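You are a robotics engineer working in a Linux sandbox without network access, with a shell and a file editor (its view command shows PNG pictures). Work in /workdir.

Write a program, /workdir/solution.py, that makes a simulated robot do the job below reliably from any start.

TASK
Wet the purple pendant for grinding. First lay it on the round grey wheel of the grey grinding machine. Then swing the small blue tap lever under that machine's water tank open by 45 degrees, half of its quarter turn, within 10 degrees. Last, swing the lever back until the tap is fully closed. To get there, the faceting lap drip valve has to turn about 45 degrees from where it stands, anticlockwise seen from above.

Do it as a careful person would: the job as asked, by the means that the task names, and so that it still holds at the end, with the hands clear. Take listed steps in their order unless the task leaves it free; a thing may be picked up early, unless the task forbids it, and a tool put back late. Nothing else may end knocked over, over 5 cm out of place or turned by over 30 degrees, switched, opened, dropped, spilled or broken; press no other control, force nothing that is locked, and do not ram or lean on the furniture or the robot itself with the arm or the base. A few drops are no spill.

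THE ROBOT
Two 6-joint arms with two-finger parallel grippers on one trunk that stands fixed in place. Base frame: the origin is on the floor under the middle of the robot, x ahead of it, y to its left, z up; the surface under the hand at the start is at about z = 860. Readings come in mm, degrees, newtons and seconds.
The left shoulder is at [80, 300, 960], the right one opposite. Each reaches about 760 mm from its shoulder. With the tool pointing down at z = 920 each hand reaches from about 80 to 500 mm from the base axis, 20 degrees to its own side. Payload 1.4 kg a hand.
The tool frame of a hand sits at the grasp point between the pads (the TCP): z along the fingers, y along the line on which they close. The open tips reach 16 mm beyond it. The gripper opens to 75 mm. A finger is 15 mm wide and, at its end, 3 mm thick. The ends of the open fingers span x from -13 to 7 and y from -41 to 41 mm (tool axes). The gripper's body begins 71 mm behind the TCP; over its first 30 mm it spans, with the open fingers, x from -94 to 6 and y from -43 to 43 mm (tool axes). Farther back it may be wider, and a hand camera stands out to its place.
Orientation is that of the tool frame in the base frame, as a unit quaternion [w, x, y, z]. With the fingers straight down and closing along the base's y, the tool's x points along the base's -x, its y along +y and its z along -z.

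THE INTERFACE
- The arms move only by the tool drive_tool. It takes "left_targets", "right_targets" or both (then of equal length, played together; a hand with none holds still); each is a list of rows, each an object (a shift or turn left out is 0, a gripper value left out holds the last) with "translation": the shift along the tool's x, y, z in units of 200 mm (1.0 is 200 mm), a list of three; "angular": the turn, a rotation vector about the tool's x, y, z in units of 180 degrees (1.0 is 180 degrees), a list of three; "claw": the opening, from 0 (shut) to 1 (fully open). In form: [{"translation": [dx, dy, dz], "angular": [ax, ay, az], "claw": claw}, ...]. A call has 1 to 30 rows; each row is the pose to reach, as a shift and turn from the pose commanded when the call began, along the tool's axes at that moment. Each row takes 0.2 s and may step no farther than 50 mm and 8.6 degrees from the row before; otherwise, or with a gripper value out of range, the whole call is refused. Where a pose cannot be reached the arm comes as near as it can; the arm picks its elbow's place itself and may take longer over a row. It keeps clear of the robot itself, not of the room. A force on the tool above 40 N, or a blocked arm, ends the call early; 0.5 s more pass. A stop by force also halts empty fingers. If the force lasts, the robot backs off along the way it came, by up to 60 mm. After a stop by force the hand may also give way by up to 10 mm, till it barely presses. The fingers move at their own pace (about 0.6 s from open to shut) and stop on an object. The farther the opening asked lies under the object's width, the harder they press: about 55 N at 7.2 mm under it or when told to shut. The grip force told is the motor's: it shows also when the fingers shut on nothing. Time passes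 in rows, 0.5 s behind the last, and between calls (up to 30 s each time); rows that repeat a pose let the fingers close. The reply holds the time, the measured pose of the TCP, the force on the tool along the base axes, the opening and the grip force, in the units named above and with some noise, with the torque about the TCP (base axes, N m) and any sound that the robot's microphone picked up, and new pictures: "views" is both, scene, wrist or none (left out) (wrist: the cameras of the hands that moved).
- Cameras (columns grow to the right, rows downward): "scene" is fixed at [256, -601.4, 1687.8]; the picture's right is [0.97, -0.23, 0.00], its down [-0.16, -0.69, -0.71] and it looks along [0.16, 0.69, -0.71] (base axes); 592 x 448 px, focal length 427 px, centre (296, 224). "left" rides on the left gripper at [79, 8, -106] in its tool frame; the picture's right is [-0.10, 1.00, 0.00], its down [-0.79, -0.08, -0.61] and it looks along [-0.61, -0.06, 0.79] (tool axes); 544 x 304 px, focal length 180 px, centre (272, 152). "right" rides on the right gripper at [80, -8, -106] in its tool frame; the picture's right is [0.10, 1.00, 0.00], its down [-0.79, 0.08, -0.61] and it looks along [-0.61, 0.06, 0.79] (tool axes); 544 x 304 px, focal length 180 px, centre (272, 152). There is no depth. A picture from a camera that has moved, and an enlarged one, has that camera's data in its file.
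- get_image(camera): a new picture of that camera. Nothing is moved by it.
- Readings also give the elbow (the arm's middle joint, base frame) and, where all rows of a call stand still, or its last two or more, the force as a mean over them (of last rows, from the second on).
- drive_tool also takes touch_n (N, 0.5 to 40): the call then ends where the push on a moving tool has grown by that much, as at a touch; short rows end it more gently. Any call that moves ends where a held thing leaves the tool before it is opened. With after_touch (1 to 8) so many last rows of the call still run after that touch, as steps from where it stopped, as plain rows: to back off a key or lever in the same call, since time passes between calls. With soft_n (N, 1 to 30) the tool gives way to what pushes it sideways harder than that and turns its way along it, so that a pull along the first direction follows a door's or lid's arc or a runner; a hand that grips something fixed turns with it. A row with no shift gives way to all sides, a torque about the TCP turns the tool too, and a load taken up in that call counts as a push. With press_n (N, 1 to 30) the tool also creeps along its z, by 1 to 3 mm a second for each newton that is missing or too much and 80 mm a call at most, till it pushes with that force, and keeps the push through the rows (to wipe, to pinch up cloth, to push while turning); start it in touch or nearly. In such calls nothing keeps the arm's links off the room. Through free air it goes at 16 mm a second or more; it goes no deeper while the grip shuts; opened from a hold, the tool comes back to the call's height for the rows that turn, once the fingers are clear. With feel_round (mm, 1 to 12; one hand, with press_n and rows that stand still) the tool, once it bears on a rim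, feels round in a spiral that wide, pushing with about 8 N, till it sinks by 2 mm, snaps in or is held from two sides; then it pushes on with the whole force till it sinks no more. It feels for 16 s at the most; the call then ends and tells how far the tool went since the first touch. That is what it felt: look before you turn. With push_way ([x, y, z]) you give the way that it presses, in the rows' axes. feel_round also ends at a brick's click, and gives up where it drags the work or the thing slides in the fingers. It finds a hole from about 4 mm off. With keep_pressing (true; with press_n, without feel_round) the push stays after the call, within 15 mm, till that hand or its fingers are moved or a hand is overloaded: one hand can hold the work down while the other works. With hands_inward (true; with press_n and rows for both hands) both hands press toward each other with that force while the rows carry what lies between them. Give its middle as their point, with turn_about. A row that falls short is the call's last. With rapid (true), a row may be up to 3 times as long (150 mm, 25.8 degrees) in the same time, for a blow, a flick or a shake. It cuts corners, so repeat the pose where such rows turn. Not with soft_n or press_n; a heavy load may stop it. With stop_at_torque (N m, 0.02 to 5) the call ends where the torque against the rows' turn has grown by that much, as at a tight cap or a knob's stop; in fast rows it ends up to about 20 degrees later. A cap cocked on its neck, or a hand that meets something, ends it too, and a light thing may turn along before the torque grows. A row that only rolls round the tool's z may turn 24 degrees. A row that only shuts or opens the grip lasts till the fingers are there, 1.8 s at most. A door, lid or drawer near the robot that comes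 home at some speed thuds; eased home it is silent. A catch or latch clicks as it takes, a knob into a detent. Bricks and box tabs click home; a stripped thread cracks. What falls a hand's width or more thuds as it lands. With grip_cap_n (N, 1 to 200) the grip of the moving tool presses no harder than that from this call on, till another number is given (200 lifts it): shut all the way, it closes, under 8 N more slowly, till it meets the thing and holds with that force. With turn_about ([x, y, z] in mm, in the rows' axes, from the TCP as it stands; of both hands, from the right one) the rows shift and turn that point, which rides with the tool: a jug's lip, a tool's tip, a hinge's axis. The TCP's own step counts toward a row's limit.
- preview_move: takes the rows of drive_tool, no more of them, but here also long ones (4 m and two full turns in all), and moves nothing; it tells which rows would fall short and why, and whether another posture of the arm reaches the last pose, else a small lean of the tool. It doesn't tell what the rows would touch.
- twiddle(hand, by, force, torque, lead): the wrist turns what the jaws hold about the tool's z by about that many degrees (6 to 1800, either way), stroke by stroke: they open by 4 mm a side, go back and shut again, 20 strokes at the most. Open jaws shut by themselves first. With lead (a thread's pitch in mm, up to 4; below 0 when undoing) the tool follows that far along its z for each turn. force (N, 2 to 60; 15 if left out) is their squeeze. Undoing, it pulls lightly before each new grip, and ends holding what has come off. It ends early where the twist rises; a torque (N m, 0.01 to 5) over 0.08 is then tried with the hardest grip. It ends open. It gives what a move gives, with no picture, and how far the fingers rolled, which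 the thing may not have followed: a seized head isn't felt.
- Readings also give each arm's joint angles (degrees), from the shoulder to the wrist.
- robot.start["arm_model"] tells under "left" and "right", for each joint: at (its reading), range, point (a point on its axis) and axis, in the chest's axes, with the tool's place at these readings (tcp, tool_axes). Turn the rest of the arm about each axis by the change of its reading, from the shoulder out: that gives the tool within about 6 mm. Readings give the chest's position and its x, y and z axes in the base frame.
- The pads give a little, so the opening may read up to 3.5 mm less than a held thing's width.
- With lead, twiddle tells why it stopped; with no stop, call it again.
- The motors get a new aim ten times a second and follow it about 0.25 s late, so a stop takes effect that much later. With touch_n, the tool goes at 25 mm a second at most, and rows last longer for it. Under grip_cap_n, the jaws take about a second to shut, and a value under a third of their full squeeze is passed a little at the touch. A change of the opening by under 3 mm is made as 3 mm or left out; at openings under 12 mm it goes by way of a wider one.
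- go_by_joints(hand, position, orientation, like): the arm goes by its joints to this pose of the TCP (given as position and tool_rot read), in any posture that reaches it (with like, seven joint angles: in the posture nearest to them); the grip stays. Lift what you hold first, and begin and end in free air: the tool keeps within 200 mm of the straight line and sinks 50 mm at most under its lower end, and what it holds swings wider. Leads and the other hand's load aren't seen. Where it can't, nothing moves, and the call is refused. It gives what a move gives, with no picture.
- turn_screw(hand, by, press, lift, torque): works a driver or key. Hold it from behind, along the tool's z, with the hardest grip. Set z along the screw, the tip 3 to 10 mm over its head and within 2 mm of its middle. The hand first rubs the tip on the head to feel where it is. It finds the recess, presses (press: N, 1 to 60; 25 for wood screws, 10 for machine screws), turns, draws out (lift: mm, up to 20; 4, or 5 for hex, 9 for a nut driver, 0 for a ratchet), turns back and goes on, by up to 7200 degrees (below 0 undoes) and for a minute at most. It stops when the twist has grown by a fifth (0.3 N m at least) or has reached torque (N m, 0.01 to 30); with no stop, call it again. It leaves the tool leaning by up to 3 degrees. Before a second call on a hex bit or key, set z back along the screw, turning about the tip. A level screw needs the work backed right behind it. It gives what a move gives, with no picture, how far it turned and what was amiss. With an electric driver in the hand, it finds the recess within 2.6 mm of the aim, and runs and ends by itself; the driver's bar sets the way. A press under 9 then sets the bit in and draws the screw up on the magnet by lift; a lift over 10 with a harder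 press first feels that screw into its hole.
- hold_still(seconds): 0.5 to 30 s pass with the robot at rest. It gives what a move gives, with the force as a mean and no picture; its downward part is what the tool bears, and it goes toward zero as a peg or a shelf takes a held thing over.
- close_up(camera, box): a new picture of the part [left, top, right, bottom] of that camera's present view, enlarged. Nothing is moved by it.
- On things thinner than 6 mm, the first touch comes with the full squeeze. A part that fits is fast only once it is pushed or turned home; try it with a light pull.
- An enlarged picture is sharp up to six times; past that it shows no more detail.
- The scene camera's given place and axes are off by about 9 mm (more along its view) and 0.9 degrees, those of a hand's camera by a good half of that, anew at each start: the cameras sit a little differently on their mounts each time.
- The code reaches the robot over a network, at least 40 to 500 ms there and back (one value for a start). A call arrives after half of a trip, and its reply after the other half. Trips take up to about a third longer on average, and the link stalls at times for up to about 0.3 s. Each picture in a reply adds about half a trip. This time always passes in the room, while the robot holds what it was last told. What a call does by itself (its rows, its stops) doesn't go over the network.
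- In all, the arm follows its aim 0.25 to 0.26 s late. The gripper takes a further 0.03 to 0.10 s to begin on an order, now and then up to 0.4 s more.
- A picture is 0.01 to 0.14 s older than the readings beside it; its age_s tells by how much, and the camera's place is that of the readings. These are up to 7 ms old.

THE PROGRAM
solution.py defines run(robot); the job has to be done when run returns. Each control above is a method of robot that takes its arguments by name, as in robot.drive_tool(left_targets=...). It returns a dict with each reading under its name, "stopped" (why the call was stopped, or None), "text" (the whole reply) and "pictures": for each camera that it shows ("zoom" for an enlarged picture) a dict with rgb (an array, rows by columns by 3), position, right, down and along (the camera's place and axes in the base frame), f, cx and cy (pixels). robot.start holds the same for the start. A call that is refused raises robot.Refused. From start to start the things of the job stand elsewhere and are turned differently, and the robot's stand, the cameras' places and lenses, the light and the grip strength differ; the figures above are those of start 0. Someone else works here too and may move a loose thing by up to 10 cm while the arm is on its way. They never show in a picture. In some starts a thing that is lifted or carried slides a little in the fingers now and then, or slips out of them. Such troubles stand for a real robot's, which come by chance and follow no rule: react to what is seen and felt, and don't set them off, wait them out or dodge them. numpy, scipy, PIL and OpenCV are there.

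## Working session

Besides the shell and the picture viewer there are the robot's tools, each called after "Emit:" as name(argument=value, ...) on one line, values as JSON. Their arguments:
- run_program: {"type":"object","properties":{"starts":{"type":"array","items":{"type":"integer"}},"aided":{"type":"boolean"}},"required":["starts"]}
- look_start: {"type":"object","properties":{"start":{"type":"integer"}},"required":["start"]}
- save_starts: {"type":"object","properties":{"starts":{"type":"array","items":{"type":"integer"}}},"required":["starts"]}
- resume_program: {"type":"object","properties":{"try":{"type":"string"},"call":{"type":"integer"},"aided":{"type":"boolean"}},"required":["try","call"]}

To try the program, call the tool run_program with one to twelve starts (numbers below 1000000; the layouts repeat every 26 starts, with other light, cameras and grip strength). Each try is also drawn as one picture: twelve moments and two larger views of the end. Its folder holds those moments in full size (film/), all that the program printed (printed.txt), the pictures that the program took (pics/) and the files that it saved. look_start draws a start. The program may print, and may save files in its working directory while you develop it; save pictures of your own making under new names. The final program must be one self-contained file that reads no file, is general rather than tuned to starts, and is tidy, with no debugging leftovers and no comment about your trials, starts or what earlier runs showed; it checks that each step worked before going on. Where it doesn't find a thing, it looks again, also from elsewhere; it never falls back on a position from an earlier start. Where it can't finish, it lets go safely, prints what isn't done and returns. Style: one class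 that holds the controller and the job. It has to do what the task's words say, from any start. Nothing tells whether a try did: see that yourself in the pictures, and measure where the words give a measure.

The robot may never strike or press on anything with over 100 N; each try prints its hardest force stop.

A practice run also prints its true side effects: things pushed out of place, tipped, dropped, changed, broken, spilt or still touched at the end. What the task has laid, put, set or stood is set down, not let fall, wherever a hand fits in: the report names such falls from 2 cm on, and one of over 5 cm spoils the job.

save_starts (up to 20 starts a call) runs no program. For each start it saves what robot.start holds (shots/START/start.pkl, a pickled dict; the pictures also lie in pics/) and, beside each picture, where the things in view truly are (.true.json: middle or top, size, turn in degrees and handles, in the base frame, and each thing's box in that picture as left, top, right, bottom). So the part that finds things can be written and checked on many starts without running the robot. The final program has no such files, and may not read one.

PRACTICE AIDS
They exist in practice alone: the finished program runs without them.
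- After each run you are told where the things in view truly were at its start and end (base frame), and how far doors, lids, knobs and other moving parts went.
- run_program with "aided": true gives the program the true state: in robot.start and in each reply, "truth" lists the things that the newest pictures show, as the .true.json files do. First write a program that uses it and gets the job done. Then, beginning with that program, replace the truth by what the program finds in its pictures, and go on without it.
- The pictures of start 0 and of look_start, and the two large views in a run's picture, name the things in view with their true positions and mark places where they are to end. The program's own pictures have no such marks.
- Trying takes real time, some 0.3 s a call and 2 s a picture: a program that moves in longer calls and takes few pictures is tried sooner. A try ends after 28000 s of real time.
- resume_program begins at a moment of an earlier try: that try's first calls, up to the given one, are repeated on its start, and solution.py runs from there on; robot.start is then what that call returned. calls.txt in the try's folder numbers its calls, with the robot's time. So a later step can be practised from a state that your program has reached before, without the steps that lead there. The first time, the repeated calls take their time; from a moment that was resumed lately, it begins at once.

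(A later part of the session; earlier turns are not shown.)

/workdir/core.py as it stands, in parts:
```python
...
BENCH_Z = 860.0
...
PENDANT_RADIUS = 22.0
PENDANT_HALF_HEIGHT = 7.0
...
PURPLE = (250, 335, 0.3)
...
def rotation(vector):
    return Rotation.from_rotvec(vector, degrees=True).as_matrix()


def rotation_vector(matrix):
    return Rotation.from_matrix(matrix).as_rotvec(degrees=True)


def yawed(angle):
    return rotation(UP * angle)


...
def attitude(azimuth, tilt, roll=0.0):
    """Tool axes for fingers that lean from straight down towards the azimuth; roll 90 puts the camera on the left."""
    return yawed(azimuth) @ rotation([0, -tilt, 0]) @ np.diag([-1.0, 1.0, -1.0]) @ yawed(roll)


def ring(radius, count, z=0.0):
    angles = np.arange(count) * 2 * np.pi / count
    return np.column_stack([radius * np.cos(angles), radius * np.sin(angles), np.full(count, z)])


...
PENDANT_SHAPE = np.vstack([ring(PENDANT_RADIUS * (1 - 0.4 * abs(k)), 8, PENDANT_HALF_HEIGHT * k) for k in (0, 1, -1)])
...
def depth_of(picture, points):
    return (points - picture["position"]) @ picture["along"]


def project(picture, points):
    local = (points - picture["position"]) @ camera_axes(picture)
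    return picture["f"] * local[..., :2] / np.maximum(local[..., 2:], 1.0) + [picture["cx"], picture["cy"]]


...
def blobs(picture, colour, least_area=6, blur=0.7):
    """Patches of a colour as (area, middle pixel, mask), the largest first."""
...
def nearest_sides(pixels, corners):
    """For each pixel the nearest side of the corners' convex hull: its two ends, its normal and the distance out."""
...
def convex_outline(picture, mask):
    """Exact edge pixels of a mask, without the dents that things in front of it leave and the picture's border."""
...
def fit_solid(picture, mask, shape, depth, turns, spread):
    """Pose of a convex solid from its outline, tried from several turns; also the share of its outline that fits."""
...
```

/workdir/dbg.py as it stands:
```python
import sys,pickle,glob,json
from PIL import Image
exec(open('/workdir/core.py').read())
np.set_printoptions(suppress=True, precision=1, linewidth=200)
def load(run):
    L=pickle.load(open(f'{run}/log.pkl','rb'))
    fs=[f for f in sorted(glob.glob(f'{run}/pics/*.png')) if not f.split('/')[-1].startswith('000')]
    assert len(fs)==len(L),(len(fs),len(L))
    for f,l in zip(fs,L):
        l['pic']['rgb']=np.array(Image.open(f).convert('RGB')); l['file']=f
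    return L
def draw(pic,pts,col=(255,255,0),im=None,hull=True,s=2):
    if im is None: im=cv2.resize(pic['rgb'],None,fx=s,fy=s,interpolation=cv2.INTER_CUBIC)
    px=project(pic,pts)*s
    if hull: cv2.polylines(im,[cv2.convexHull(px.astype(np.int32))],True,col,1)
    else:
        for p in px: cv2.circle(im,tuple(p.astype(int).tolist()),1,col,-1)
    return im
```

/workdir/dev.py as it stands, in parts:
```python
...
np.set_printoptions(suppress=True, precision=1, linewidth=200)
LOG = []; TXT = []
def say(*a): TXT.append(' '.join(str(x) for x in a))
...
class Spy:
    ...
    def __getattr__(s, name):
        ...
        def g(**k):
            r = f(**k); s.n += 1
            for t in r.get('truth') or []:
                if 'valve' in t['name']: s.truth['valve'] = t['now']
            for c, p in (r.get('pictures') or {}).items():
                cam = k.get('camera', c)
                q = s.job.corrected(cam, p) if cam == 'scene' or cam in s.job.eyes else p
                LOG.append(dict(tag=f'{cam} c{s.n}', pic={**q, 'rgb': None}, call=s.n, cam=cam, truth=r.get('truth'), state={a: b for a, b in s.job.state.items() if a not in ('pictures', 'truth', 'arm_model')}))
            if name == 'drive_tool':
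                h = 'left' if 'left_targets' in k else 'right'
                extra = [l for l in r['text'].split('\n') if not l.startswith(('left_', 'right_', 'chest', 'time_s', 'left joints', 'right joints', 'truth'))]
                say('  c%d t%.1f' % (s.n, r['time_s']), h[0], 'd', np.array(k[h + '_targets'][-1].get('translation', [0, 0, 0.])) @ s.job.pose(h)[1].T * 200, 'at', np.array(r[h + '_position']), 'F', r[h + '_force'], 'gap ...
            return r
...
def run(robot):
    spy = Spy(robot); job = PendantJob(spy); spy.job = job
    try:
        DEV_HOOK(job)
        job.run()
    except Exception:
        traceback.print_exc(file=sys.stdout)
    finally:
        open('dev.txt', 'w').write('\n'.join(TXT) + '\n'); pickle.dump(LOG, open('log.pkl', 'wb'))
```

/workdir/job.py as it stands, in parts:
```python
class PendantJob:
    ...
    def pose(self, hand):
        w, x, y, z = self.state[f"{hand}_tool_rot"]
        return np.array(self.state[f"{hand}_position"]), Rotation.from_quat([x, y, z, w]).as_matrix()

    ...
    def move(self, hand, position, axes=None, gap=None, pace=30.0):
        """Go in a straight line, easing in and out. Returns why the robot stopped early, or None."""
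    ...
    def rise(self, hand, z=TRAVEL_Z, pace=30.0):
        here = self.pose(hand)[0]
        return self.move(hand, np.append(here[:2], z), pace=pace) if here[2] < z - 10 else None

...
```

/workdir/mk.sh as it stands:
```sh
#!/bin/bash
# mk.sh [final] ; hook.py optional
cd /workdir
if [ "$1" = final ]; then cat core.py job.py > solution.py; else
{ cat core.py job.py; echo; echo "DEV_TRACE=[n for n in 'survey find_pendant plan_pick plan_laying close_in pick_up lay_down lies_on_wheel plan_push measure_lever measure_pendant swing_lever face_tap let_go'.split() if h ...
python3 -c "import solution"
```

View /workdir/a.png

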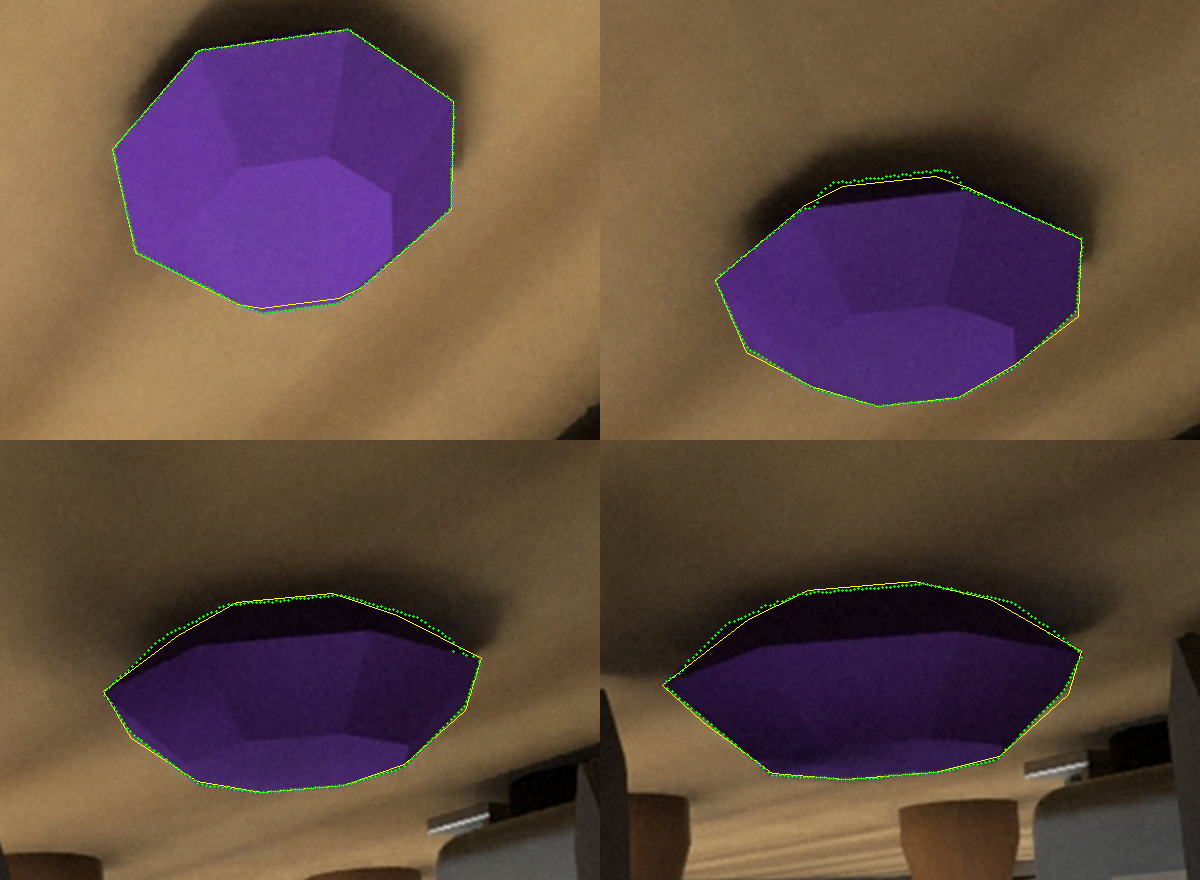

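```bash
cd /workdir && python3 - <<'E'
exec(open('dbg.py').read())
from scipy.optimize import least_squares
L=load('runs/007_start20')
ks=[12,13,14,15]+[k for k in range(20,60) if L[k]['cam']=='left' and L[k]['pic']['f']>300 and L[k]['state']['left_position'][2]<930][:6]
D=[]
for k in ks:
    p=L[k]['pic']; m=blobs(p,PURPLE,40,1.3)[0][2]
    r=fit_solid(p,m,PENDANT_SHAPE,depth_of(p,np.array([386,82,854.])),[yawed(14)],(40,40,40,6,6,30))
    D.append((p,convex_outline(p,m),r))
def shape(x): return np.vstack([ring(22,8,0),ring(x[0],8,x[1]),ring(x[2],8,x[3])])
def res(x):
    out=[]
    for i,(p,seen,_) in enumerate(D):
        q=x[4+6*i:10+6*i]
        out.append(nearest_sides(seen,project(p,q[:3]+shape(x)@rotation(q[3:]).T))[3])
    return np.concatenate(out)
x0=np.concatenate([[13.2,8,15,-6]]+[np.r_[r[0],rotation_vector(r[1])] for _,_,r in D])
r=least_squares(res,x0,loss='soft_l1',f_scale=.5); print(r.x[:4].round(2).tolist(),np.median(abs(r.fun))); print(r.x[4:].reshape(-1,6))
E
```

```text
[12.96, 7.83, 14.82, -6.41] 0.20545918980037925
[[380.5  87.3 851.3   3.1   2.5  14.4]
 [385.7  82.7 854.    3.    1.7  14.2]
 [387.6  81.4 855.2   3.2   1.9  14.6]
 [388.3  80.2 856.4   3.3   1.9  14.5]
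 [386.3  82.3 853.5   2.6   1.6  14.3]
 [387.6  81.4 855.5   3.    1.9  14.6]
 [388.1  80.3 855.1   3.4   2.   14.3]
 [385.6  82.6 853.4   2.8   1.7  14.2]
 [387.3  81.5 855.    3.2   1.9  14.7]
 [388.1  80.4 856.    3.6   1.9  14.4]]
```

```bash
cd /workdir && python3 - <<'E'
s=open('core.py').read()
import re
s=re.sub(r"PENDANT_SHAPE = .*\n","PENDANT_SHAPE = np.vstack([ring(15, 8, -PENDANT_HALF_HEIGHT), ring(PENDANT_RADIUS, 8, -0.7), ring(13, 8, PENDANT_HALF_HEIGHT)])\n",s)
open('core.py','w').write(s)
E
./mk.sh
```

```text
(no output)
```

Emit:
run_program(starts=[20], aided=true)

```text
start 20: the program ran to its end; ended at 262 s after 229 calls; force stops 0; side effects: none; picture: runs/008_start20/film.png
truly, at the start (base frame, mm): dull pendant middle [383.0, 77.0, 867.0], turned -120.0 degrees; faceting lap wheel middle [660.0, 160.0, 947.0], turned to 0.0 degrees (shut 0.0, open 360.0); faceting lap drip valve middle [725.0, 235.0, 1045.0], turned to 0.0 degrees (shut 0.0, open 90.0); dull pendant middle [410.0, 372.0, 867.0], turned 90.0 degrees; bead drill power switch middle [488.0, -420.0, 926.0], turned to -28.0 degrees (shut -28.0, open 28.0); faceting lap power switch middle [478.0, 270.0, 946.0], turned to -28.0 degrees (shut -28.0, open 28.0); dull pendant middle [505.0, 372.0, 867.0], turned 90.0 degrees; dop stick middle [410.0, -65.0, 918.0], turned 90.0 degrees; dull pendant middle [505.0, 432.0, 867.0], turned 90.0 degrees; dop stick middle [505.0, -65.0, 918.0], turned 90.0 degrees; machine bench second drawer middle [457.0, 100.0, 755.0], slid to 0.0 (shut 0.0, open 320.0); drill bits tin middle [742.0, -305.0, 887.0], turned -78.0 degrees; coolant bottle middle [644.0, 405.0, 921.0], turned -90.0 degrees; coolant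 cap middle [644.0, 405.0, 978.0], turned -90.0 degrees; fine grit tin middle [742.0, 385.0, 887.0], turned -112.0 degrees
truly, at the end (base frame, mm): dull pendant middle [621.0, 173.0, 961.0], turned -80.0 degrees; faceting lap wheel middle [660.0, 160.0, 947.0], turned to -0.8 degrees (shut 0.0, open 360.0); faceting lap drip valve middle [725.0, 235.0, 1045.0], turned to 35.4 degrees (shut 0.0, open 90.0); faceting lap power switch middle [478.0, 270.0, 946.0], turned to -28.0 degrees (shut -28.0, open 28.0); dull pendant middle [410.0, 372.0, 867.0], turned 90.0 degrees; bead drill power switch middle [488.0, -420.0, 926.0], turned to -28.0 degrees (shut -28.0, open 28.0); dull pendant middle [505.0, 372.0, 867.0], turned 90.0 degrees; dull pendant middle [505.0, 432.0, 867.0], turned 90.0 degrees; shell disc middle [410.0, -695.0, 863.0], turned 90.0 degrees; bead drill ram middle [620.0, -500.0, 1055.0], slid to -0.0 (shut 0.0, open 35.0); bead drill chuck middle [620.0, -500.0, 998.0], turned to 0.0 degrees (shut 0.0, open 360.0); coolant cap middle [644.0, 405.0, 978.0], turned -90.0 degrees; coolant bottle middle [644.0, 405.0, 921.0], turned -90.0 degrees; bead drill lever middle [584.0, -573.0, 1193.0], turned to -0.0 degrees (shut 0.0, open 60.0); shell disc middle [505.0, -695.0, 863.0], turned 90.0 degrees; shell disc middle [410.0, -755.0, 863.0], turned 90.0 degrees
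truly, parts that move: faceting lap wheel turns from 0 (shut) to 360 (open) degrees: 0 at the start, -0.8 to 0.1 on the way, -0.8 at the end; faceting lap drip valve turns from 0 (shut) to 90 (open) degrees: 0 at the start, 0 to 45.1 on the way, 35.4 at the end; bead drill power switch turns from -28 (shut) to 28 (open) degrees: -28 at the start, -28 to -28 on the way, -28 at the end; faceting lap power switch turns from -28 (shut) to 28 (open) degrees: -28 at the start, -28 to -28 on the way, -28 at the end; machine bench second drawer slides from 0 (shut) to 320 (open) mm: 0 at the start, 0 to 0 on the way, 0 at the end; bead drill ram slides from 0 (shut) to 35 (open) mm: -0 at the start, -0 to -0 on the way, -0 at the end; bead drill lever turns from 0 (shut) to 60 (open) degrees: -0 at the start, -0 to -0 on the way, -0 at the end; bead drill chuck turns from 0 (shut) to 360 (open) degrees: 0 at the start, 0 to 0 on the way, 0 at the end
```

```bash
cd /workdir && cut -c1-170 runs/008_start20/dev.txt | sed -n '20,200p' | grep -v '^# let_go' | sed 's/  */ /g' | head -150
```

```text
 c16 t24.8 l d [ 35. -41.6 -98.7] at [367.3 106.4 924.7] F [-1.0, 1.2, 2.3] gap 64.1 el 126.8 
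 c17 t26.1 l d [-3.3 4.5 -7.2] at [363.5 109.9 916.1] F [1.1, -1.5, 1.0] gap 64.1 el 128.6 
 fit_solid pic 9 ([387.2 83.6 854.8], R[ 2.6 1.2 14.5], 0.81)
# measure_pendant centre-tip [ 32. 3.3 -43.2]
 c19 t28.3 l d [ 18.4 -19.2 -29.6] at [381. 94.6 886.7] F [-1.5, 1.8, 0.6] gap 64.1 el 128.3 
 c20 t29.6 l d [ 0.9 -3.9 -0.2] at [380. 91.9 884.4] F [-2.8, 1.8, 0.3] gap 64.1 el 128.2 
 fit_solid pic 10 ([387.4 81.4 856.5], R[ 2.9 1.3 14.8], 0.93)
# measure_pendant centre-tip [ 8.1 -0.3 -10.9]
 c22 t31.7 l d [ 4.2 -6.1 -13.3] at [385.6 83.5 872.5] F [-1.2, 1.3, 0.7] gap 64.1 el 128.1 
 c23 t33.0 l d [-1.4 2.3 -1.4] at [386.2 83.6 873. ] F [0.8, -1.0, 0.5] gap 64.1 el 128.2 
 c24 t34.2 l d [-2. 2.2 -1.9] at [383.8 85.7 869.2] F [1.4, -0.6, 1.3] gap 64.1 el 129.0 
 c25 t35.5 l d [0.4 0.1 1.9] at [383.9 85.9 869.2] F [1.6, -1.0, 1.3] gap 64.1 el 129.0 
 fit_solid pic 11 ([388.8 81.6 856.5], R[ 3. 1.3 14.8], 0.95)
# measure_pendant centre-tip [0.7 1.4 3.9]
 c27 t37.5 l d [ 1.4 0.5 -3.6] at [386.3 85.2 869.2] F [2.0, -1.1, 2.7] gap 64.1 el 129.0 
 c28 t38.8 l d [-1. 1.2 -3.6] at [386. 85.9 866.5] F [-1.0, -0.8, 1.5] gap 64.1 el 129.7 
 c29 t40.0 l d [-0.7 0.5 -0.9] at [386.1 86. 866.3] F [-0.5, -1.5, 2.5] gap 63.8 el 129.8 
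 c30 t41.4 l d [-0.8 0.4 -0.7] at [386. 86. 866.2] F [0.7, -0.6, 3.3] gap 63.8 el 130.0 
 fit_solid pic 12 ([389.2 81.9 856. ], R[ 3.1 1.4 14.8], 0.95)
# measure_pendant centre-tip [-0.9 0.1 6.3]
# close_in True 
 c32 t43.9 l d [0. 0. 0.] at [386.1 85.7 866.2] F [1.7, -0.4, 2.7] gap 36.0 el 130.1 
 c33 t45.6 l d [ 0. -0. 25.] at [380. 89.8 879.7] F [-0.5, 0.1, -2.4] gap 36.0 el 128.3 
# pick_up True 
# plan_laying (-13.56, 45.00) 
 c34 t48.3 l d [ -0. -0. 140.3] at [ 381.2 90.2 1020.1] F [-0.5, 0.4, -2.2] gap 36.0 el 103.1 
 c35 t51.0 l d [118.4 104. 9.9] at [ 494.6 193.2 1034.4] F [-3.2, 0.6, -1.4] gap 36.0 el 93.3 
 fit_wheel pic 13 ([659.1 168.8 931.7], R[2.5 2.9 0. ], 1.00)
 fit_solid pic 14 ([ 499.6 191.8 1024.4], R[0.1 1.2 8.8], 0.88)
# measure_pendant centre-tip [-1.4 -0.1 6.2]
# plan_laying (-12.37, 45.00) 
 c38 t55.4 l d [127.7 -17.7 -55. ] at [625.2 175. 985.5] F [-4.8, 0.8, -1.9] gap 36.0 el 51.1 
 c39 t56.6 l d [-2.9 0.5 -6.1] at [623. 175.9 973.2] F [3.5, -1.3, 2.1] gap 36.0 el 54.3 
 c40 t57.9 l d [-0.7 -0.4 6.2] at [621.3 175.8 973.7] F [-3.8, 0.2, -2.9] gap 36.0 el 53.8 
 c41 t59.2 l d [ 1. -0.3 5.7] at [623.5 175.6 984.8] F [-3.1, 1.4, -2.0] gap 36.0 el 51.2 
 fit_wheel pic 15 ([658.3 166.2 940.1], R[ 1.4 -2.4 -0. ], 0.46)
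 fit_solid pic 16 ([628.1 174.7 974.5], R[ 3. 4.1 11.4], 0.85)
# measure_pendant centre-tip [-1.3 -0.2 6.2]
 c44 t61.9 l d [ -5.4 -1.3 -20.7] at [620. 176.2 962.1] F [6.0, -0.7, 1.4] gap 36.0 el 70.1 
 c45 t63.2 l d [-1.9 -1.9 2. ] at [618. 174.9 962.9] F [5.2, -0.9, 0.3] gap 36.0 el 70.4 
 fit_solid pic 17 ([623.6 173.9 953. ], R[ 1.9 -0.2 10.8], 0.85)
# measure_pendant centre-tip [-1.1 -0.2 6.2]
 c47 t65.2 l d [ 0.3 -0.4 -7.5] at [618.8 174.1 960.5] F [5.8, -1.2, 2.0] gap 36.0 el 71.6 
 c48 t66.5 l d [-0.5 0.4 -5.1] at [619.6 173.9 960.2] F [6.4, -2.0, 3.0] gap 36.0 el 72.8 
 c49 t67.7 l d [-1.3 0.6 -4.8] at [619.9 173.9 960.1] F [4.8, -0.7, 2.9] gap 36.0 el 74.2 
 c50 t69.0 l d [-1.6 0.6 -4.7] at [620. 174. 959.9] F [5.3, -0.8, 3.2] gap 36.0 el 75.5 
 c51 t70.9 l d [0. 0. 0.] at [618.7 174. 957.9] F [2.7, 0.3, 1.4] gap 64.1 el 75.6 
 c52 t72.8 l d [-21.4 3.2 44.2] at [593.1 177.8 982.4] F [0.0, 0.5, -2.7] gap 64.1 el 75.4 
 c53 t75.1 l d [-93.5 16.4 47.6] at [ 503.8 195.5 1037.2] F [4.2, -0.8, 0.0] gap 64.1 el 93.4 
 fit_wheel pic 18 ([657.6 167.5 934.5], R[2.7 1.1 0. ], 0.54)
 fit_solid pic 20 ([619.9 179.1 941.9], R[ 2.7 2.2 10.2], 0.90)
# measure_pendant centre-tip [113.5 11.2 -73.5]
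# lies_on_wheel True 
# lay_down True 
# plan_push (left, R[114. 0. 74.]) 
 c57 t78.8 l d [0. 0. 0.] at [ 502.7 195. 1036.7] F [3.5, -0.6, 2.0] gap 75.1 el 93.6 
 c58 t83.5 l d [18.9 61.9 41.3] at [ 519. 255.2 1077.5] F [3.5, -0.8, 1.2] gap 0.0 el 120.4 
 c59 t85.4 l d [ 92.1 -24.9 -14.5] at [ 607.4 231.2 1066.8] F [-3.6, 0.7, -1.3] gap 0.0 el 102.6 
 fit_solid pic 21 ([ 737.6 235.2 1024.4], R[ 1.3 1.3 -1.5], 0.90)
# measure_lever angle -0.5 true 0.0 tip [-114.2 -3.4 36. ]
 c61 t88.4 l d [ 68.9 -11.4 -30.3] at [ 676.8 220. 1037.1] F [-5.6, 1.6, 0.2] gap 0.0 el 86.4 
 fit_solid pic 22 ([ 738.2 234.4 1028.3], R[ 1.7 1.9 -0.5], 1.01)
# measure_lever angle 1.1 true 0.0 tip [-45.1 -12.9 1.7]
 c63 t90.7 l d [25.3 -2.1 -1.1] at [ 703.3 215.9 1039.7] F [-11.3, 2.0, -2.5] gap 0.0 el 77.4 
 c64 t92.2 l d [-1.2 2. -3.7] at [ 703.5 217.8 1038.4] F [1.4, -0.7, 1.1] gap 0.0 el 77.7 
 c65 t93.5 l d [-1.4 0.1 -2.4] at [ 701.7 218.2 1032.4] F [1.8, -1.3, 1.0] gap 0.0 el 78.7 
 c66 t94.7 l d [ 0.4 -0.3 3.6] at [ 701.8 218.1 1032.4] F [-1.5, 0.1, 0.5] gap 0.0 el 78.7 
 fit_solid pic 23 ([ 738.6 235. 1029.7], R[ 1.3 1.7 -0.6], 0.93)
# measure_lever angle -0.1 true 0.0 tip [-20.5 -14.6 -3.9]
# face_tap left 
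 c68 t96.6 l d [3.6 0.5 4.9] at [ 704.3 218.9 1040.1] F [-5.3, 0.5, -1.1] gap 0.0 el 77.1 
 c69 t97.9 l d [ 1.1 -0.3 -2.8] at [ 704.6 218.9 1038.1] F [-5.6, 0.3, -0.6] gap 0.0 el 77.0 
 fit_solid pic 24 ([ 738.3 235.3 1029.6], R[ 1.5 2. -0.3], 0.96)
# measure_lever angle 0.3 true 0.0 tip [-17.5 -13.8 2. ]
 c71 t99.8 l d [ 9.5 -0.3 -1.3] at [ 713.3 218. 1037.2] F [-6.9, 0.6, -1.3] gap 0.0 el 74.0 
 c72 t101.2 l d [ 0.8 0.6 -0.4] at [ 714.1 219. 1037.3] F [-6.4, 1.2, -1.6] gap 0.0 el 73.7 
 fit_solid pic 25 ([ 738.3 235.3 1030.4], R[1.5 1.6 0.2], 0.90)
# measure_lever angle 0.7 true 0.0 tip [ -8. -13.6 0.7]
 c74 t103.1 l d [ 5.2 -0.3 0. ] at [ 715.3 218.8 1037.8] F [-12.0, 0.3, -0.4] gap 0.0 el 71.6 
 fit_solid pic 26 ([ 738.1 235.2 1030.5], R[1.5 1.8 0.6], 0.92)
# measure_lever angle 1.2 true 0.6 tip [ -6.7 -13.8 0.9]
 c76 t105.0 l d [ 4. -0.2 -0.1] at [ 716.6 218.5 1038.1] F [-16.3, 1.4, -0.1] gap 0.0 el 69.5 
 fit_solid pic 27 ([ 738.2 235.3 1030.6], R[1.8 1.6 4.2], 0.94)
# measure_lever angle 4.8 true 4.1 tip [ -5.6 -14.2 0.8]
 c78 t107.0 l d [ 3.8 0.1 -0. ] at [ 720.6 218. 1038.1] F [-15.4, 1.9, 0.5] gap 0.0 el 67.7 
 fit_solid pic 28 ([ 738. 235.5 1031. ], R[ 2.5 1.6 20.3], 0.79)
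# measure_lever angle 20.9 true 19.8 tip [ -1.4 -14.8 0.6]
 c80 t108.9 l d [3.5 0.9 0.1] at [ 726. 216.6 1037.8] F [-9.7, 0.7, 0.6] gap 0.0 el 65.9 
 fit_solid pic 29 ([ 737.6 235.9 1031. ], R[ 2.7 1.4 36.1], 0.78)
# measure_lever angle 36.6 true 35.4 tip [ 4.5 -16.7 0.6]
 c82 t110.9 l d [0.7 2.1 0.3] at [ 727.5 216.1 1037.8] F [-11.1, 0.8, -0.1] gap 0.0 el 65.5 
 fit_solid pic 30 ([ 737.9 236. 1031.2], R[ 2.6 1.1 38. ], 0.80)
# measure_lever angle 38.5 true 37.2 tip [ 5.7 -17.3 0.5]
 c84 t112.8 l d [-0. 2.4 0.4] at [ 728.2 215.7 1037.6] F [-10.3, 0.9, 0.0] gap 0.0 el 65.5 
 fit_solid pic 31 ([ 738. 236. 1031.3], R[ 2.7 1.3 37.9], 0.82)
# measure_lever angle 38.5 true 37.3 tip [ 6.4 -17.9 0.3]
 c86 t114.7 l d [-0.4 2.7 0.5] at [ 728.4 215.9 1037.6] F [-9.2, -0.5, 0.0] gap 0.0 el 65.5 
 fit_solid pic 32 ([ 738. 236.3 1031.3], R[ 2.7 1. 38.1], 0.88)
# measure_lever angle 38.7 true 37.3 tip [ 6.6 -18.2 0.2]
 c88 t116.5 l d [-0.6 2.8 0.5] at [ 728.5 216.2 1037.5] F [-7.5, 0.2, 0.9] gap 0.0 el 65.5 
 fit_solid pic 33 ([ 737.8 236.8 1031.4], R[ 2.8 0.8 38.3], 0.95)
# measure_lever angle 38.8 true 37.4 tip [ 6.9 -18.4 0.1]
 c90 t118.4 l d [-0.8 3. 0.6] at [ 728.6 216.6 1037.5] F [0.5, -2.9, 2.0] gap 0.0 el 65.9 
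 fit_solid pic 34 ([ 737.3 237.2 1031.5], R[ 2.9 1. 38.4], 1.02)
# measure_lever angle 39.0 true 37.6 tip [ 7.6 -18.7 0. ]
 c92 t120.4 l d [-1.1 3.1 0.7] at [ 728.9 216.8 1037.2] F [1.8, -3.7, 1.1] gap 0.0 el 66.2 
 fit_solid pic 35 ([ 737. 237.6 1031.7], R[ 3.2 0.9 38.6], 1.02)
# measure_lever angle 39.2 true 37.6 tip [ 8.2 -19. -0.4]
 c94 t122.3 l d [-1.4 3.4 0.9] at [ 729.2 216.7 1036.8] F [2.8, -3.3, 2.7] gap 0.0 el 66.7 
 fit_solid pic 36 ([ 737. 237.5 1031.7], R[ 3.1 1.1 38.7], 0.66)
# measure_lever angle 39.3 true 37.6 tip [ 8.6 -19.2 -0.6]
 c96 t124.3 l d [-1.6 3.5 1.1] at [ 729.1 217. 1036.7] F [6.7, -4.5, 0.8] gap 0.0 el 67.3 
 fit_solid pic 37 ([ 736.9 237.7 1031.7], R[ 3.1 1. 38.7], 0.66)
# measure_lever angle 39.3 true 37.6 tip [ 8.7 -19.2 -0.7]
 c98 t126.2 l d [-1.6 3.6 1.1] at [ 727.6 218.5 1036.3] F [6.8, -3.9, 0.9] gap 0.0 el 68.0 
 fit_solid pic 38 ([ 737.1 237.8 1031.5], R[ 2.9 1. 38.7], 0.66)
# measure_lever angle 39.3 true 37.6 tip [ 6.9 -18. -1. ]
 c100 t128.2 l d [-0.8 2.6 1.3] at [ 726.1 220.7 1036.2] F [5.4, -4.1, -0.1] gap 0.0 el 68.6 
 fit_solid pic 39 ([ 737.2 238. 1031.4], R[ 2.8 -7.2 41.6], 0.64)
# measure_lever angle 42.5 true 37.7 tip [ 5.3 -16. -1.2]
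 c102 t130.0 l d [0.8 1.7 1.3] at [ 725.4 221.9 1036.2] F [3.0, -4.0, -0.5] gap 0.0 el 68.7 
 fit_solid pic 40 ([ 737. 238.5 1031.5], R[ 3.1 -6.5 41.3], 0.65)
# measure_lever angle 42.1 true 37.7 tip [ 4.8 -15.4 -1.3]
 c104 t131.9 l d [1. 1.3 1.4] at [ 725.5 222.1 1036.3] F [-0.8, -4.0, -1.5] gap 0.0 el 68.6 
 fit_solid pic 41 ([ 737.2 238.5 1031.6], R[ 3.1 -6.1 41.2], 0.64)
# measure_lever angle 42.0 true 37.7 tip [ 4.6 -15.2 -1.3]
 c106 t133.8 l d [1. 1.2 1.4] at [ 725.2 222.2 1036.2] F [-0.3, -3.4, -2.2] gap 0.0 el 68.6 
 fit_solid pic 42 ([ 737.1 238.3 1031.5], R[ 3.1 -5.5 40.9], 0.65)
# measure_lever angle 41.8 true 37.8 tip [ 4.4 -14.9 -1.4]
 c108 t135.8 l d [1.1 1. 1.4] at [ 724.8 222.9 1036.4] F [-3.7, -3.4, -2.4] gap 0.0 el 67.7 
 fit_solid pic 43 ([ 737.3 238.1 1031.3], R[ 3.1 -5. 40.8], 0.64)
# measure_lever angle 41.7 true 37.8 tip [ 3.7 -14. -1.3]
 c110 t137.7 l d [1.5 0.4 1.3] at [ 724.4 223.6 1037. ] F [-3.7, -4.4, -1.6] gap 0.0 el 67.1 
 fit_solid pic 44 ([ 737.7 237.7 1031.2], R[ 2.6 -4.8 40.7], 0.64)
# measure_lever angle 41.5 true 37.8 tip [ 2.8 -13. -0.7]
 c112 t139.5 l d [ 1.9 -0.3 1. ] at [ 724.1 224. 1037.5] F [-15.7, -1.6, -4.2] gap 0.0 el 66.1 
 fit_solid pic 45 ([ 737.6 237.8 1031.1], R[ 2.9 -3.9 40.5], 0.65)
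# measure_lever angle 41.2 true 37.9 tip [ 2.6 -12.6 -0.3]
 c114 t141.5 l d [ 2. -0.5 0.7] at [ 724.2 224.1 1038. ] F [-10.8, -2.8, -2.9] gap 0.0 el 64.9 
 fit_solid pic 46 ([ 737.6 238. 1031.5], R[ 3. -3.2 40.2], 0.65)
# measure_lever angle 40.9 true 37.9 tip [ 2.6 -12.7 -0.3]
 c116 t143.4 l d [ 1.9 -0.5 0.7] at [ 724.4 224. 1038.2] F [-13.3, -2.4, -2.0] gap 0.0 el 63.8 
 fit_solid pic 47 ([ 737.9 237.5 1031.2], R[ 2.7 -2.6 40.1], 0.65)
# measure_lever angle 40.8 true 37.9 tip [ 2.4 -12.3 -0.1]
 c118 t145.3 l d [ 2. -0.8 0.6] at [ 724.5 224. 1038.5] F [-14.9, -1.6, -2.4] gap 0.0 el 62.5 
 fit_solid pic 48 ([ 737.7 237.8 1031.5], R[ 2.9 -1.4 39.6], 0.65)
# measure_lever angle 40.3 true 38.0 tip [ 2.6 -12.6 -0.2]
 c120 t147.2 l d [ 1.8 -0.6 0.7] at [ 724.7 223.9 1039. ] F [-17.5, -0.8, -2.0] gap 0.0 el 61.3 
 fit_solid pic 49 ([ 737.9 237.6 1031.8], R[ 2.9 -1. 39.5], 0.66)
# measure_lever angle 40.1 true 38.1 tip [ 2.5 -12.5 -0.1]
```

```bash
cd /workdir && cat > lev.sh <<'E'
#!/bin/bash
# compact lever trace
grep -E '^  c|measure_lever|swing_lever|face_tap' $1/dev.txt | sed -n '/plan_push\|measure_lever/,$p' | sed -E 's/ +/ /g; s/ gap [0-9.]+//; s/# measure_lever/   >/; s/ t[0-9.]+ l//' | awk '/^   >/{printf "%s",$0;next}{printf "\n%s",$0}'
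E
chmod +x lev.sh; ./lev.sh runs/008_start20 | sed -n '35,62p'; python3 showfit.py runs/008_start20 13 15 18 20 27 29 34 40 49
```

```text
 c120 d [ 1.8 -0.6 0.7] at [ 724.7 223.9 1039. ] F [-17.5, -0.8, -2.0] el 61.3    > angle 40.1 true 38.1 tip [ 2.5 -12.5 -0.1]
 c122 d [ 1.8 -0.7 0.6] at [ 725. 223.9 1038.9] F [-22.1, -1.1, -2.1] el 60.7    > angle 39.9 true 39.2 tip [ 3.2 -13. -0.5]
 c124 d [ 1.4 -0.4 0.8] at [ 726.6 223.8 1039. ] F [-16.1, -0.9, -1.2] el 59.6    > angle 45.4 true 44.6 tip [ 4.8 -12.6 -0.1]
 c127 d [-2.6 -5.1 1.1] at [ 726.5 223.4 1039.1] F [-12.0, -1.1, -1.2] el 59.6 
 c128 d [-2.5 -4.7 1. ] at [ 726.2 222.7 1039.5] F [-7.7, -0.5, 0.8] el 59.7 
 c129 d [-2.2 -4. 0.6] at [ 727. 221.5 1040.3] F [-2.4, -1.0, 1.6] el 60.2 
 c130 d [-3. -2.8 -0.2] at [ 728.3 220. 1040.5] F [2.2, -1.7, 2.1] el 61.7 
 c131 d [-38.6 0.4 1.1] at [ 696.7 231. 1046.4] F [6.2, -0.4, 1.5] el 78.1 
 c132 d [ -7. -10.6 -4.8] at [ 689.8 224.7 1041.1] F [6.0, -0.2, 0.8] el 81.0 
 c133 d [-0.1 -4.3 0.5] at [ 688.7 219.9 1042.4] F [5.1, -0.1, 0.4] el 81.0    > angle 46.1 true 45.1 tip [-31.9 -10.9 5.4]
# swing_lever 
 c136 d [ 8.6 12.2 -4.4] at [ 692.5 228.4 1048. ] F [-7.2, 0.3, -0.4] el 79.9 
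 c137 d [ 4.7 3.5 -10. ] at [ 698.4 233. 1036.5] F [-4.3, 0.9, -0.5] el 79.8 
 c138 d [-1.2 -1.1 1.5] at [ 698.4 232.5 1036.7] F [-2.9, 0.1, -0.4] el 79.8 
 c139 d [-1.2 -0.6 1.3] at [ 698.1 232.4 1036.9] F [0.9, 0.4, -0.2] el 79.9    > angle 46.3 true 45.1 tip [-23.2 0.2 0.4]
 c141 d [7.6 3.6 0.5] at [ 703.3 234.2 1043.3] F [-5.9, -0.2, -0.8] el 77.9 
 c142 d [ 2.4 1.8 -5.9] at [ 705.2 237.7 1036.1] F [-3.8, 0.4, 0.2] el 77.9 
 c143 d [ 0.5 -1.7 1.3] at [ 706.9 236.5 1036. ] F [-5.3, 0.2, -1.8] el 77.2 
 c144 d [-1.2 -0.5 1.4] at [ 706.9 236. 1036.3] F [-5.6, -0.2, -0.1] el 77.2    > angle 46.1 true 45.1 tip [-15. 4.9 0. ]
 c146 d [2.8 2.7 0.6] at [ 708.9 237.1 1039.1] F [-6.1, -0.1, -1.1] el 76.4    > angle 46.3 true 45.1 tip [-13.3 4.3 3. ]
 c148 d [ 1.5 2.8 -1.2] at [ 709.7 236.6 1039.4] F [-7.9, 0.2, -0.1] el 76.0    > angle 46.5 true 45.1 tip [-13.3 4.5 3.5]
 c150 d [ 1.5 2.7 -1.5] at [ 710.2 236.8 1039.3] F [-5.9, -0.2, -0.4] el 75.8    > angle 46.3 true 45.1 tip [-12. 3.1 2.9]
 c152 d [ 0.7 3.5 -1.1] at [ 710.3 237.3 1039. ] F [-6.5, -0.8, -0.4] el 75.7    > angle 46.6 true 45.0 tip [-11.8 2.9 2.7]
 c154 d [ 0.6 3.6 -1. ] at [ 710.7 237.5 1038.5] F [-7.5, -1.2, 0.2] el 75.6    > angle 45.2 true 45.0 tip [-11.3 2.6 2.3]
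 c156 d [ 0.4 4. -0.7] at [ 710.8 237.7 1038.2] F [-6.8, -1.3, 0.9] el 75.7    > angle 45.5 true 45.0 tip [-11.6 3. 2.5]
 c158 d [ 0.5 3.7 -0.8] at [ 710.9 238. 1038.1] F [-4.5, -1.3, 0.4] el 75.7    > angle 45.7 true 44.9 tip [-12.5 4.4 3.6]
 c161 d [ 1.2 3. -1.5] at [ 711.1 238.6 1038.3] F [-4.7, -2.6, 1.2] el 75.7    > angle 45.0 true 44.9 tip [-12.4 4.2 3.5]
 c164 d [ 1.1 3.1 -1.5] at [ 711.3 238.8 1038.1] F [-10.3, -2.7, 0.6] el 75.6    > angle 47.5 true 44.9 tip [-13.2 5.1 3.7]
```

View /workdir/a.png

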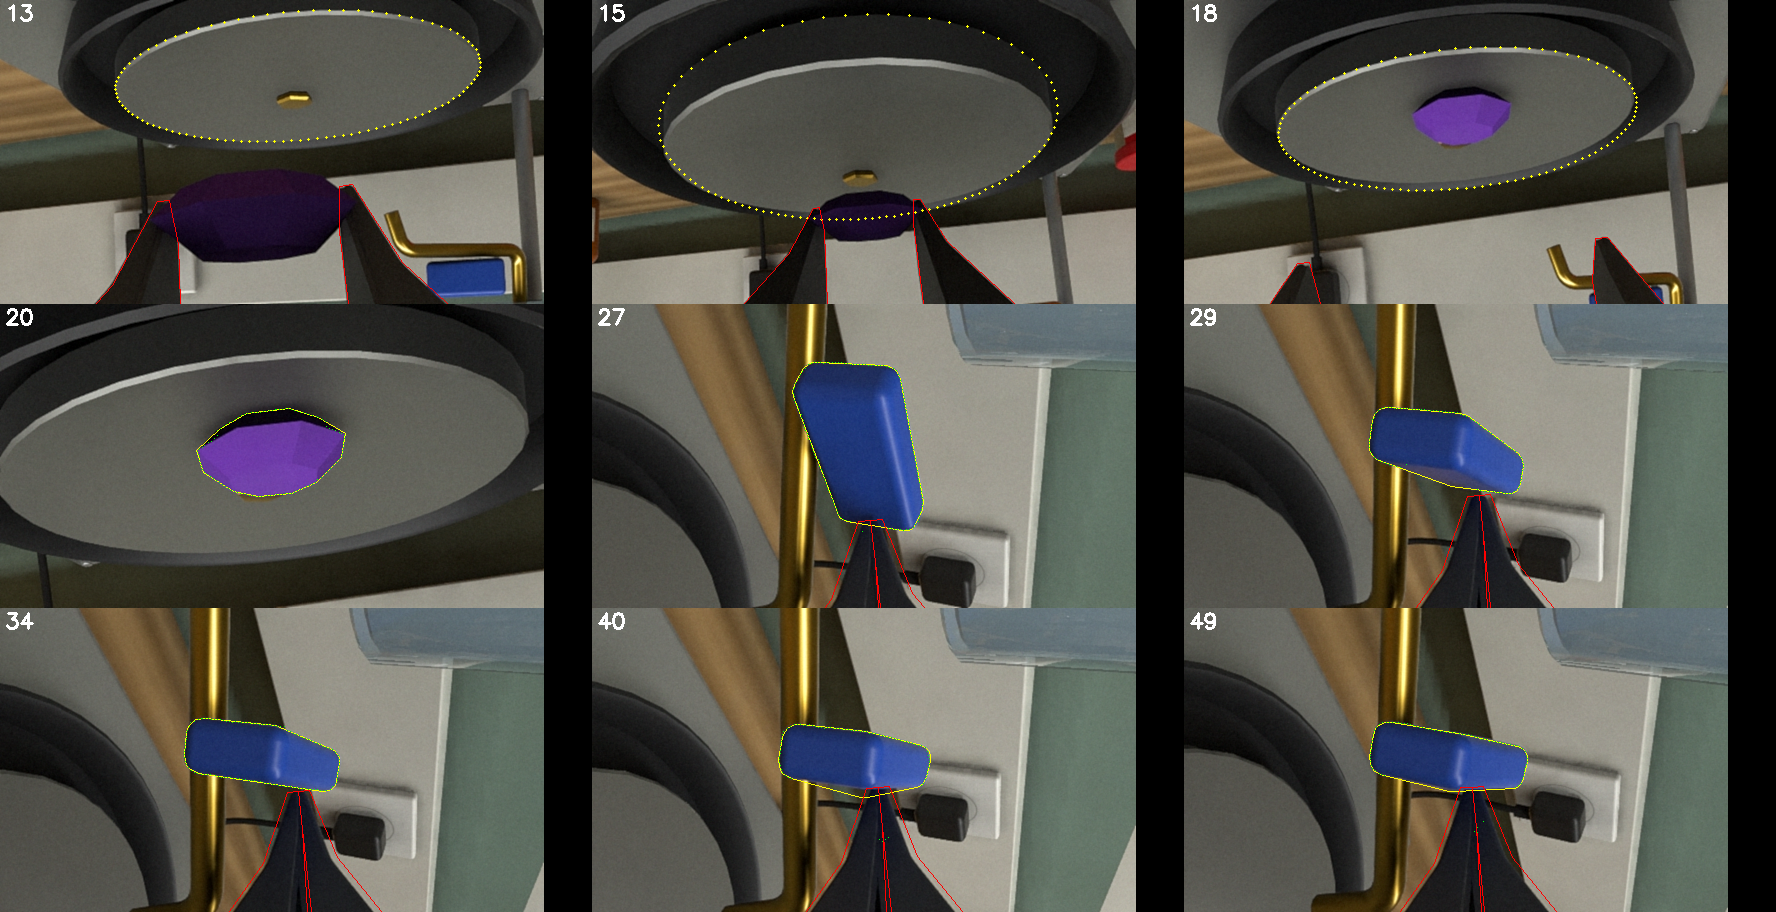

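View /workdir/runs/008_start20/film.png

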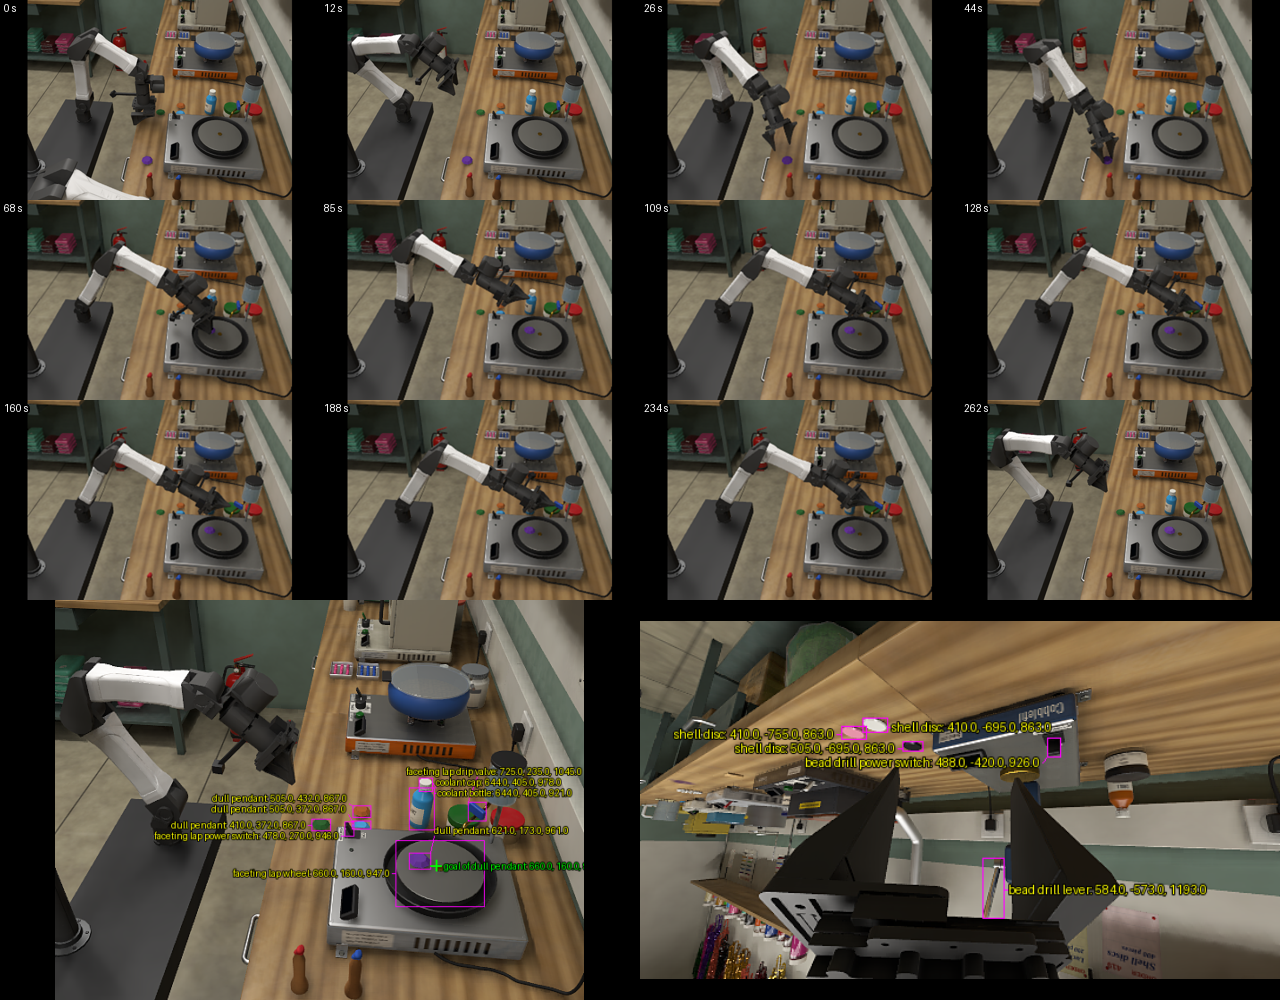

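```bash
cd /workdir && python3 - <<'E'
s=open('dev.py').read()
s=s.replace("LOG = []; TXT = []","LOG = []; TXT = []; MOV = []")
s=s.replace("                h = 'left' if 'left_targets' in k else 'right'\n","                h = 'left' if 'left_targets' in k else 'right'\n                MOV.append((h, k[h + '_targets'][-1], {a: b for a, b in r.items() if a.startswith(h)}))\n")
s=s.replace("pickle.dump(LOG, open('log.pkl', 'wb'))","pickle.dump(LOG, open('log.pkl', 'wb')); pickle.dump((robot.start['arm_model'], {a: b for a, b in robot.start.items() if a.startswith(('left', 'right', 'chest'))}, MOV), open('mov.pkl', 'wb'))")
open('dev.py','w').write(s)
E
cat > hook1.py <<'E'
def DEV_HOOK(job):
    def go():
        h='left'
        job.rise(h, BENCH_Z+115)
        job.move(h, np.array([305,300,1040.]), attitude(0,45))
        ax=attitude(-15,70,90); P=np.array([700,215,1220.])
        job.move(h, np.array([500,250,1200.]), ax, 0.0)
        P=np.array([690,215,1130.])
        job.move(h, P-[60,0,0], ax)
        P=P-[60,0,0]
        for d in ([0,2,0],[0,-2,0],[0,0,2],[0,0,-2],[-2,0,0],[2,0,0]):
            for i in range(7): job.move(h, job.pose(h)[0]+d)
    job.run=go
E
./mk.sh hook1.py; cat kin.py
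```

```text
import numpy as np,pickle
from scipy.spatial.transform import Rotation as Ro
from scipy.optimize import least_squares
J=[0,1,3,4,5,6]
class Arm:
    def __init__(s,m,chest=(0,0,960.)):
        s.at=np.array(m['at'])[J]; s.rng=np.array(m['range'])[J]; s.pt=np.array(m['point'])[J]+chest
        s.ax=np.array(m['axis'])[J]; s.ax/=np.linalg.norm(s.ax,axis=1)[:,None]
        s.tcp=np.array(m['tcp'])+chest; s.R=Ro.from_matrix(np.array(m['tool_axes']).T).as_matrix()
    def fk(s,q,full=False):
        R=np.eye(3);t=np.zeros(3);P=[];A=[]
        for i in range(6):
            P.append(R@s.pt[i]+t);A.append(R@s.ax[i])
            r=Ro.from_rotvec(s.ax[i]*np.radians(q[i]-s.at[i])).as_matrix()
            t=t+R@(s.pt[i]-r@s.pt[i]);R=R@r
        if full: return R@s.tcp+t,R@s.R,np.array(P),np.array(A)
        return R@s.tcp+t,R@s.R
    def ik(s,p,R,q0=None):
        q=np.array(s.at if q0 is None else q0,float)
        for it in range(80):
            a,B,P,A=s.fk(q,True)
            e=np.r_[p-a,200*Ro.from_matrix(R@B.T).as_rotvec()]
            if np.linalg.norm(e)<0.05: break
            Jm=np.vstack([np.cross(A,a-P).T,200*A.T])
            d=np.degrees(np.linalg.solve(Jm.T@Jm+30*np.eye(6),Jm.T@e))
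            d*=min(1,20/np.abs(d).max())
            q=np.clip(q+d,s.rng[:,0],s.rng[:,1])
        return q,np.linalg.norm(e)
def att(az,tilt,roll=0):
    R0=np.diag([-1.,1,-1])
    return Ro.from_euler('z',az,degrees=True).as_matrix()@Ro.from_euler('y',-tilt,degrees=True).as_matrix()@R0@Ro.from_euler('z',roll,degrees=True).as_matrix()
d=pickle.load(open('shots/0/start.pkl','rb'))
L=Arm(d['arm_model']['left']);Rr=Arm(d['arm_model']['right'])
```

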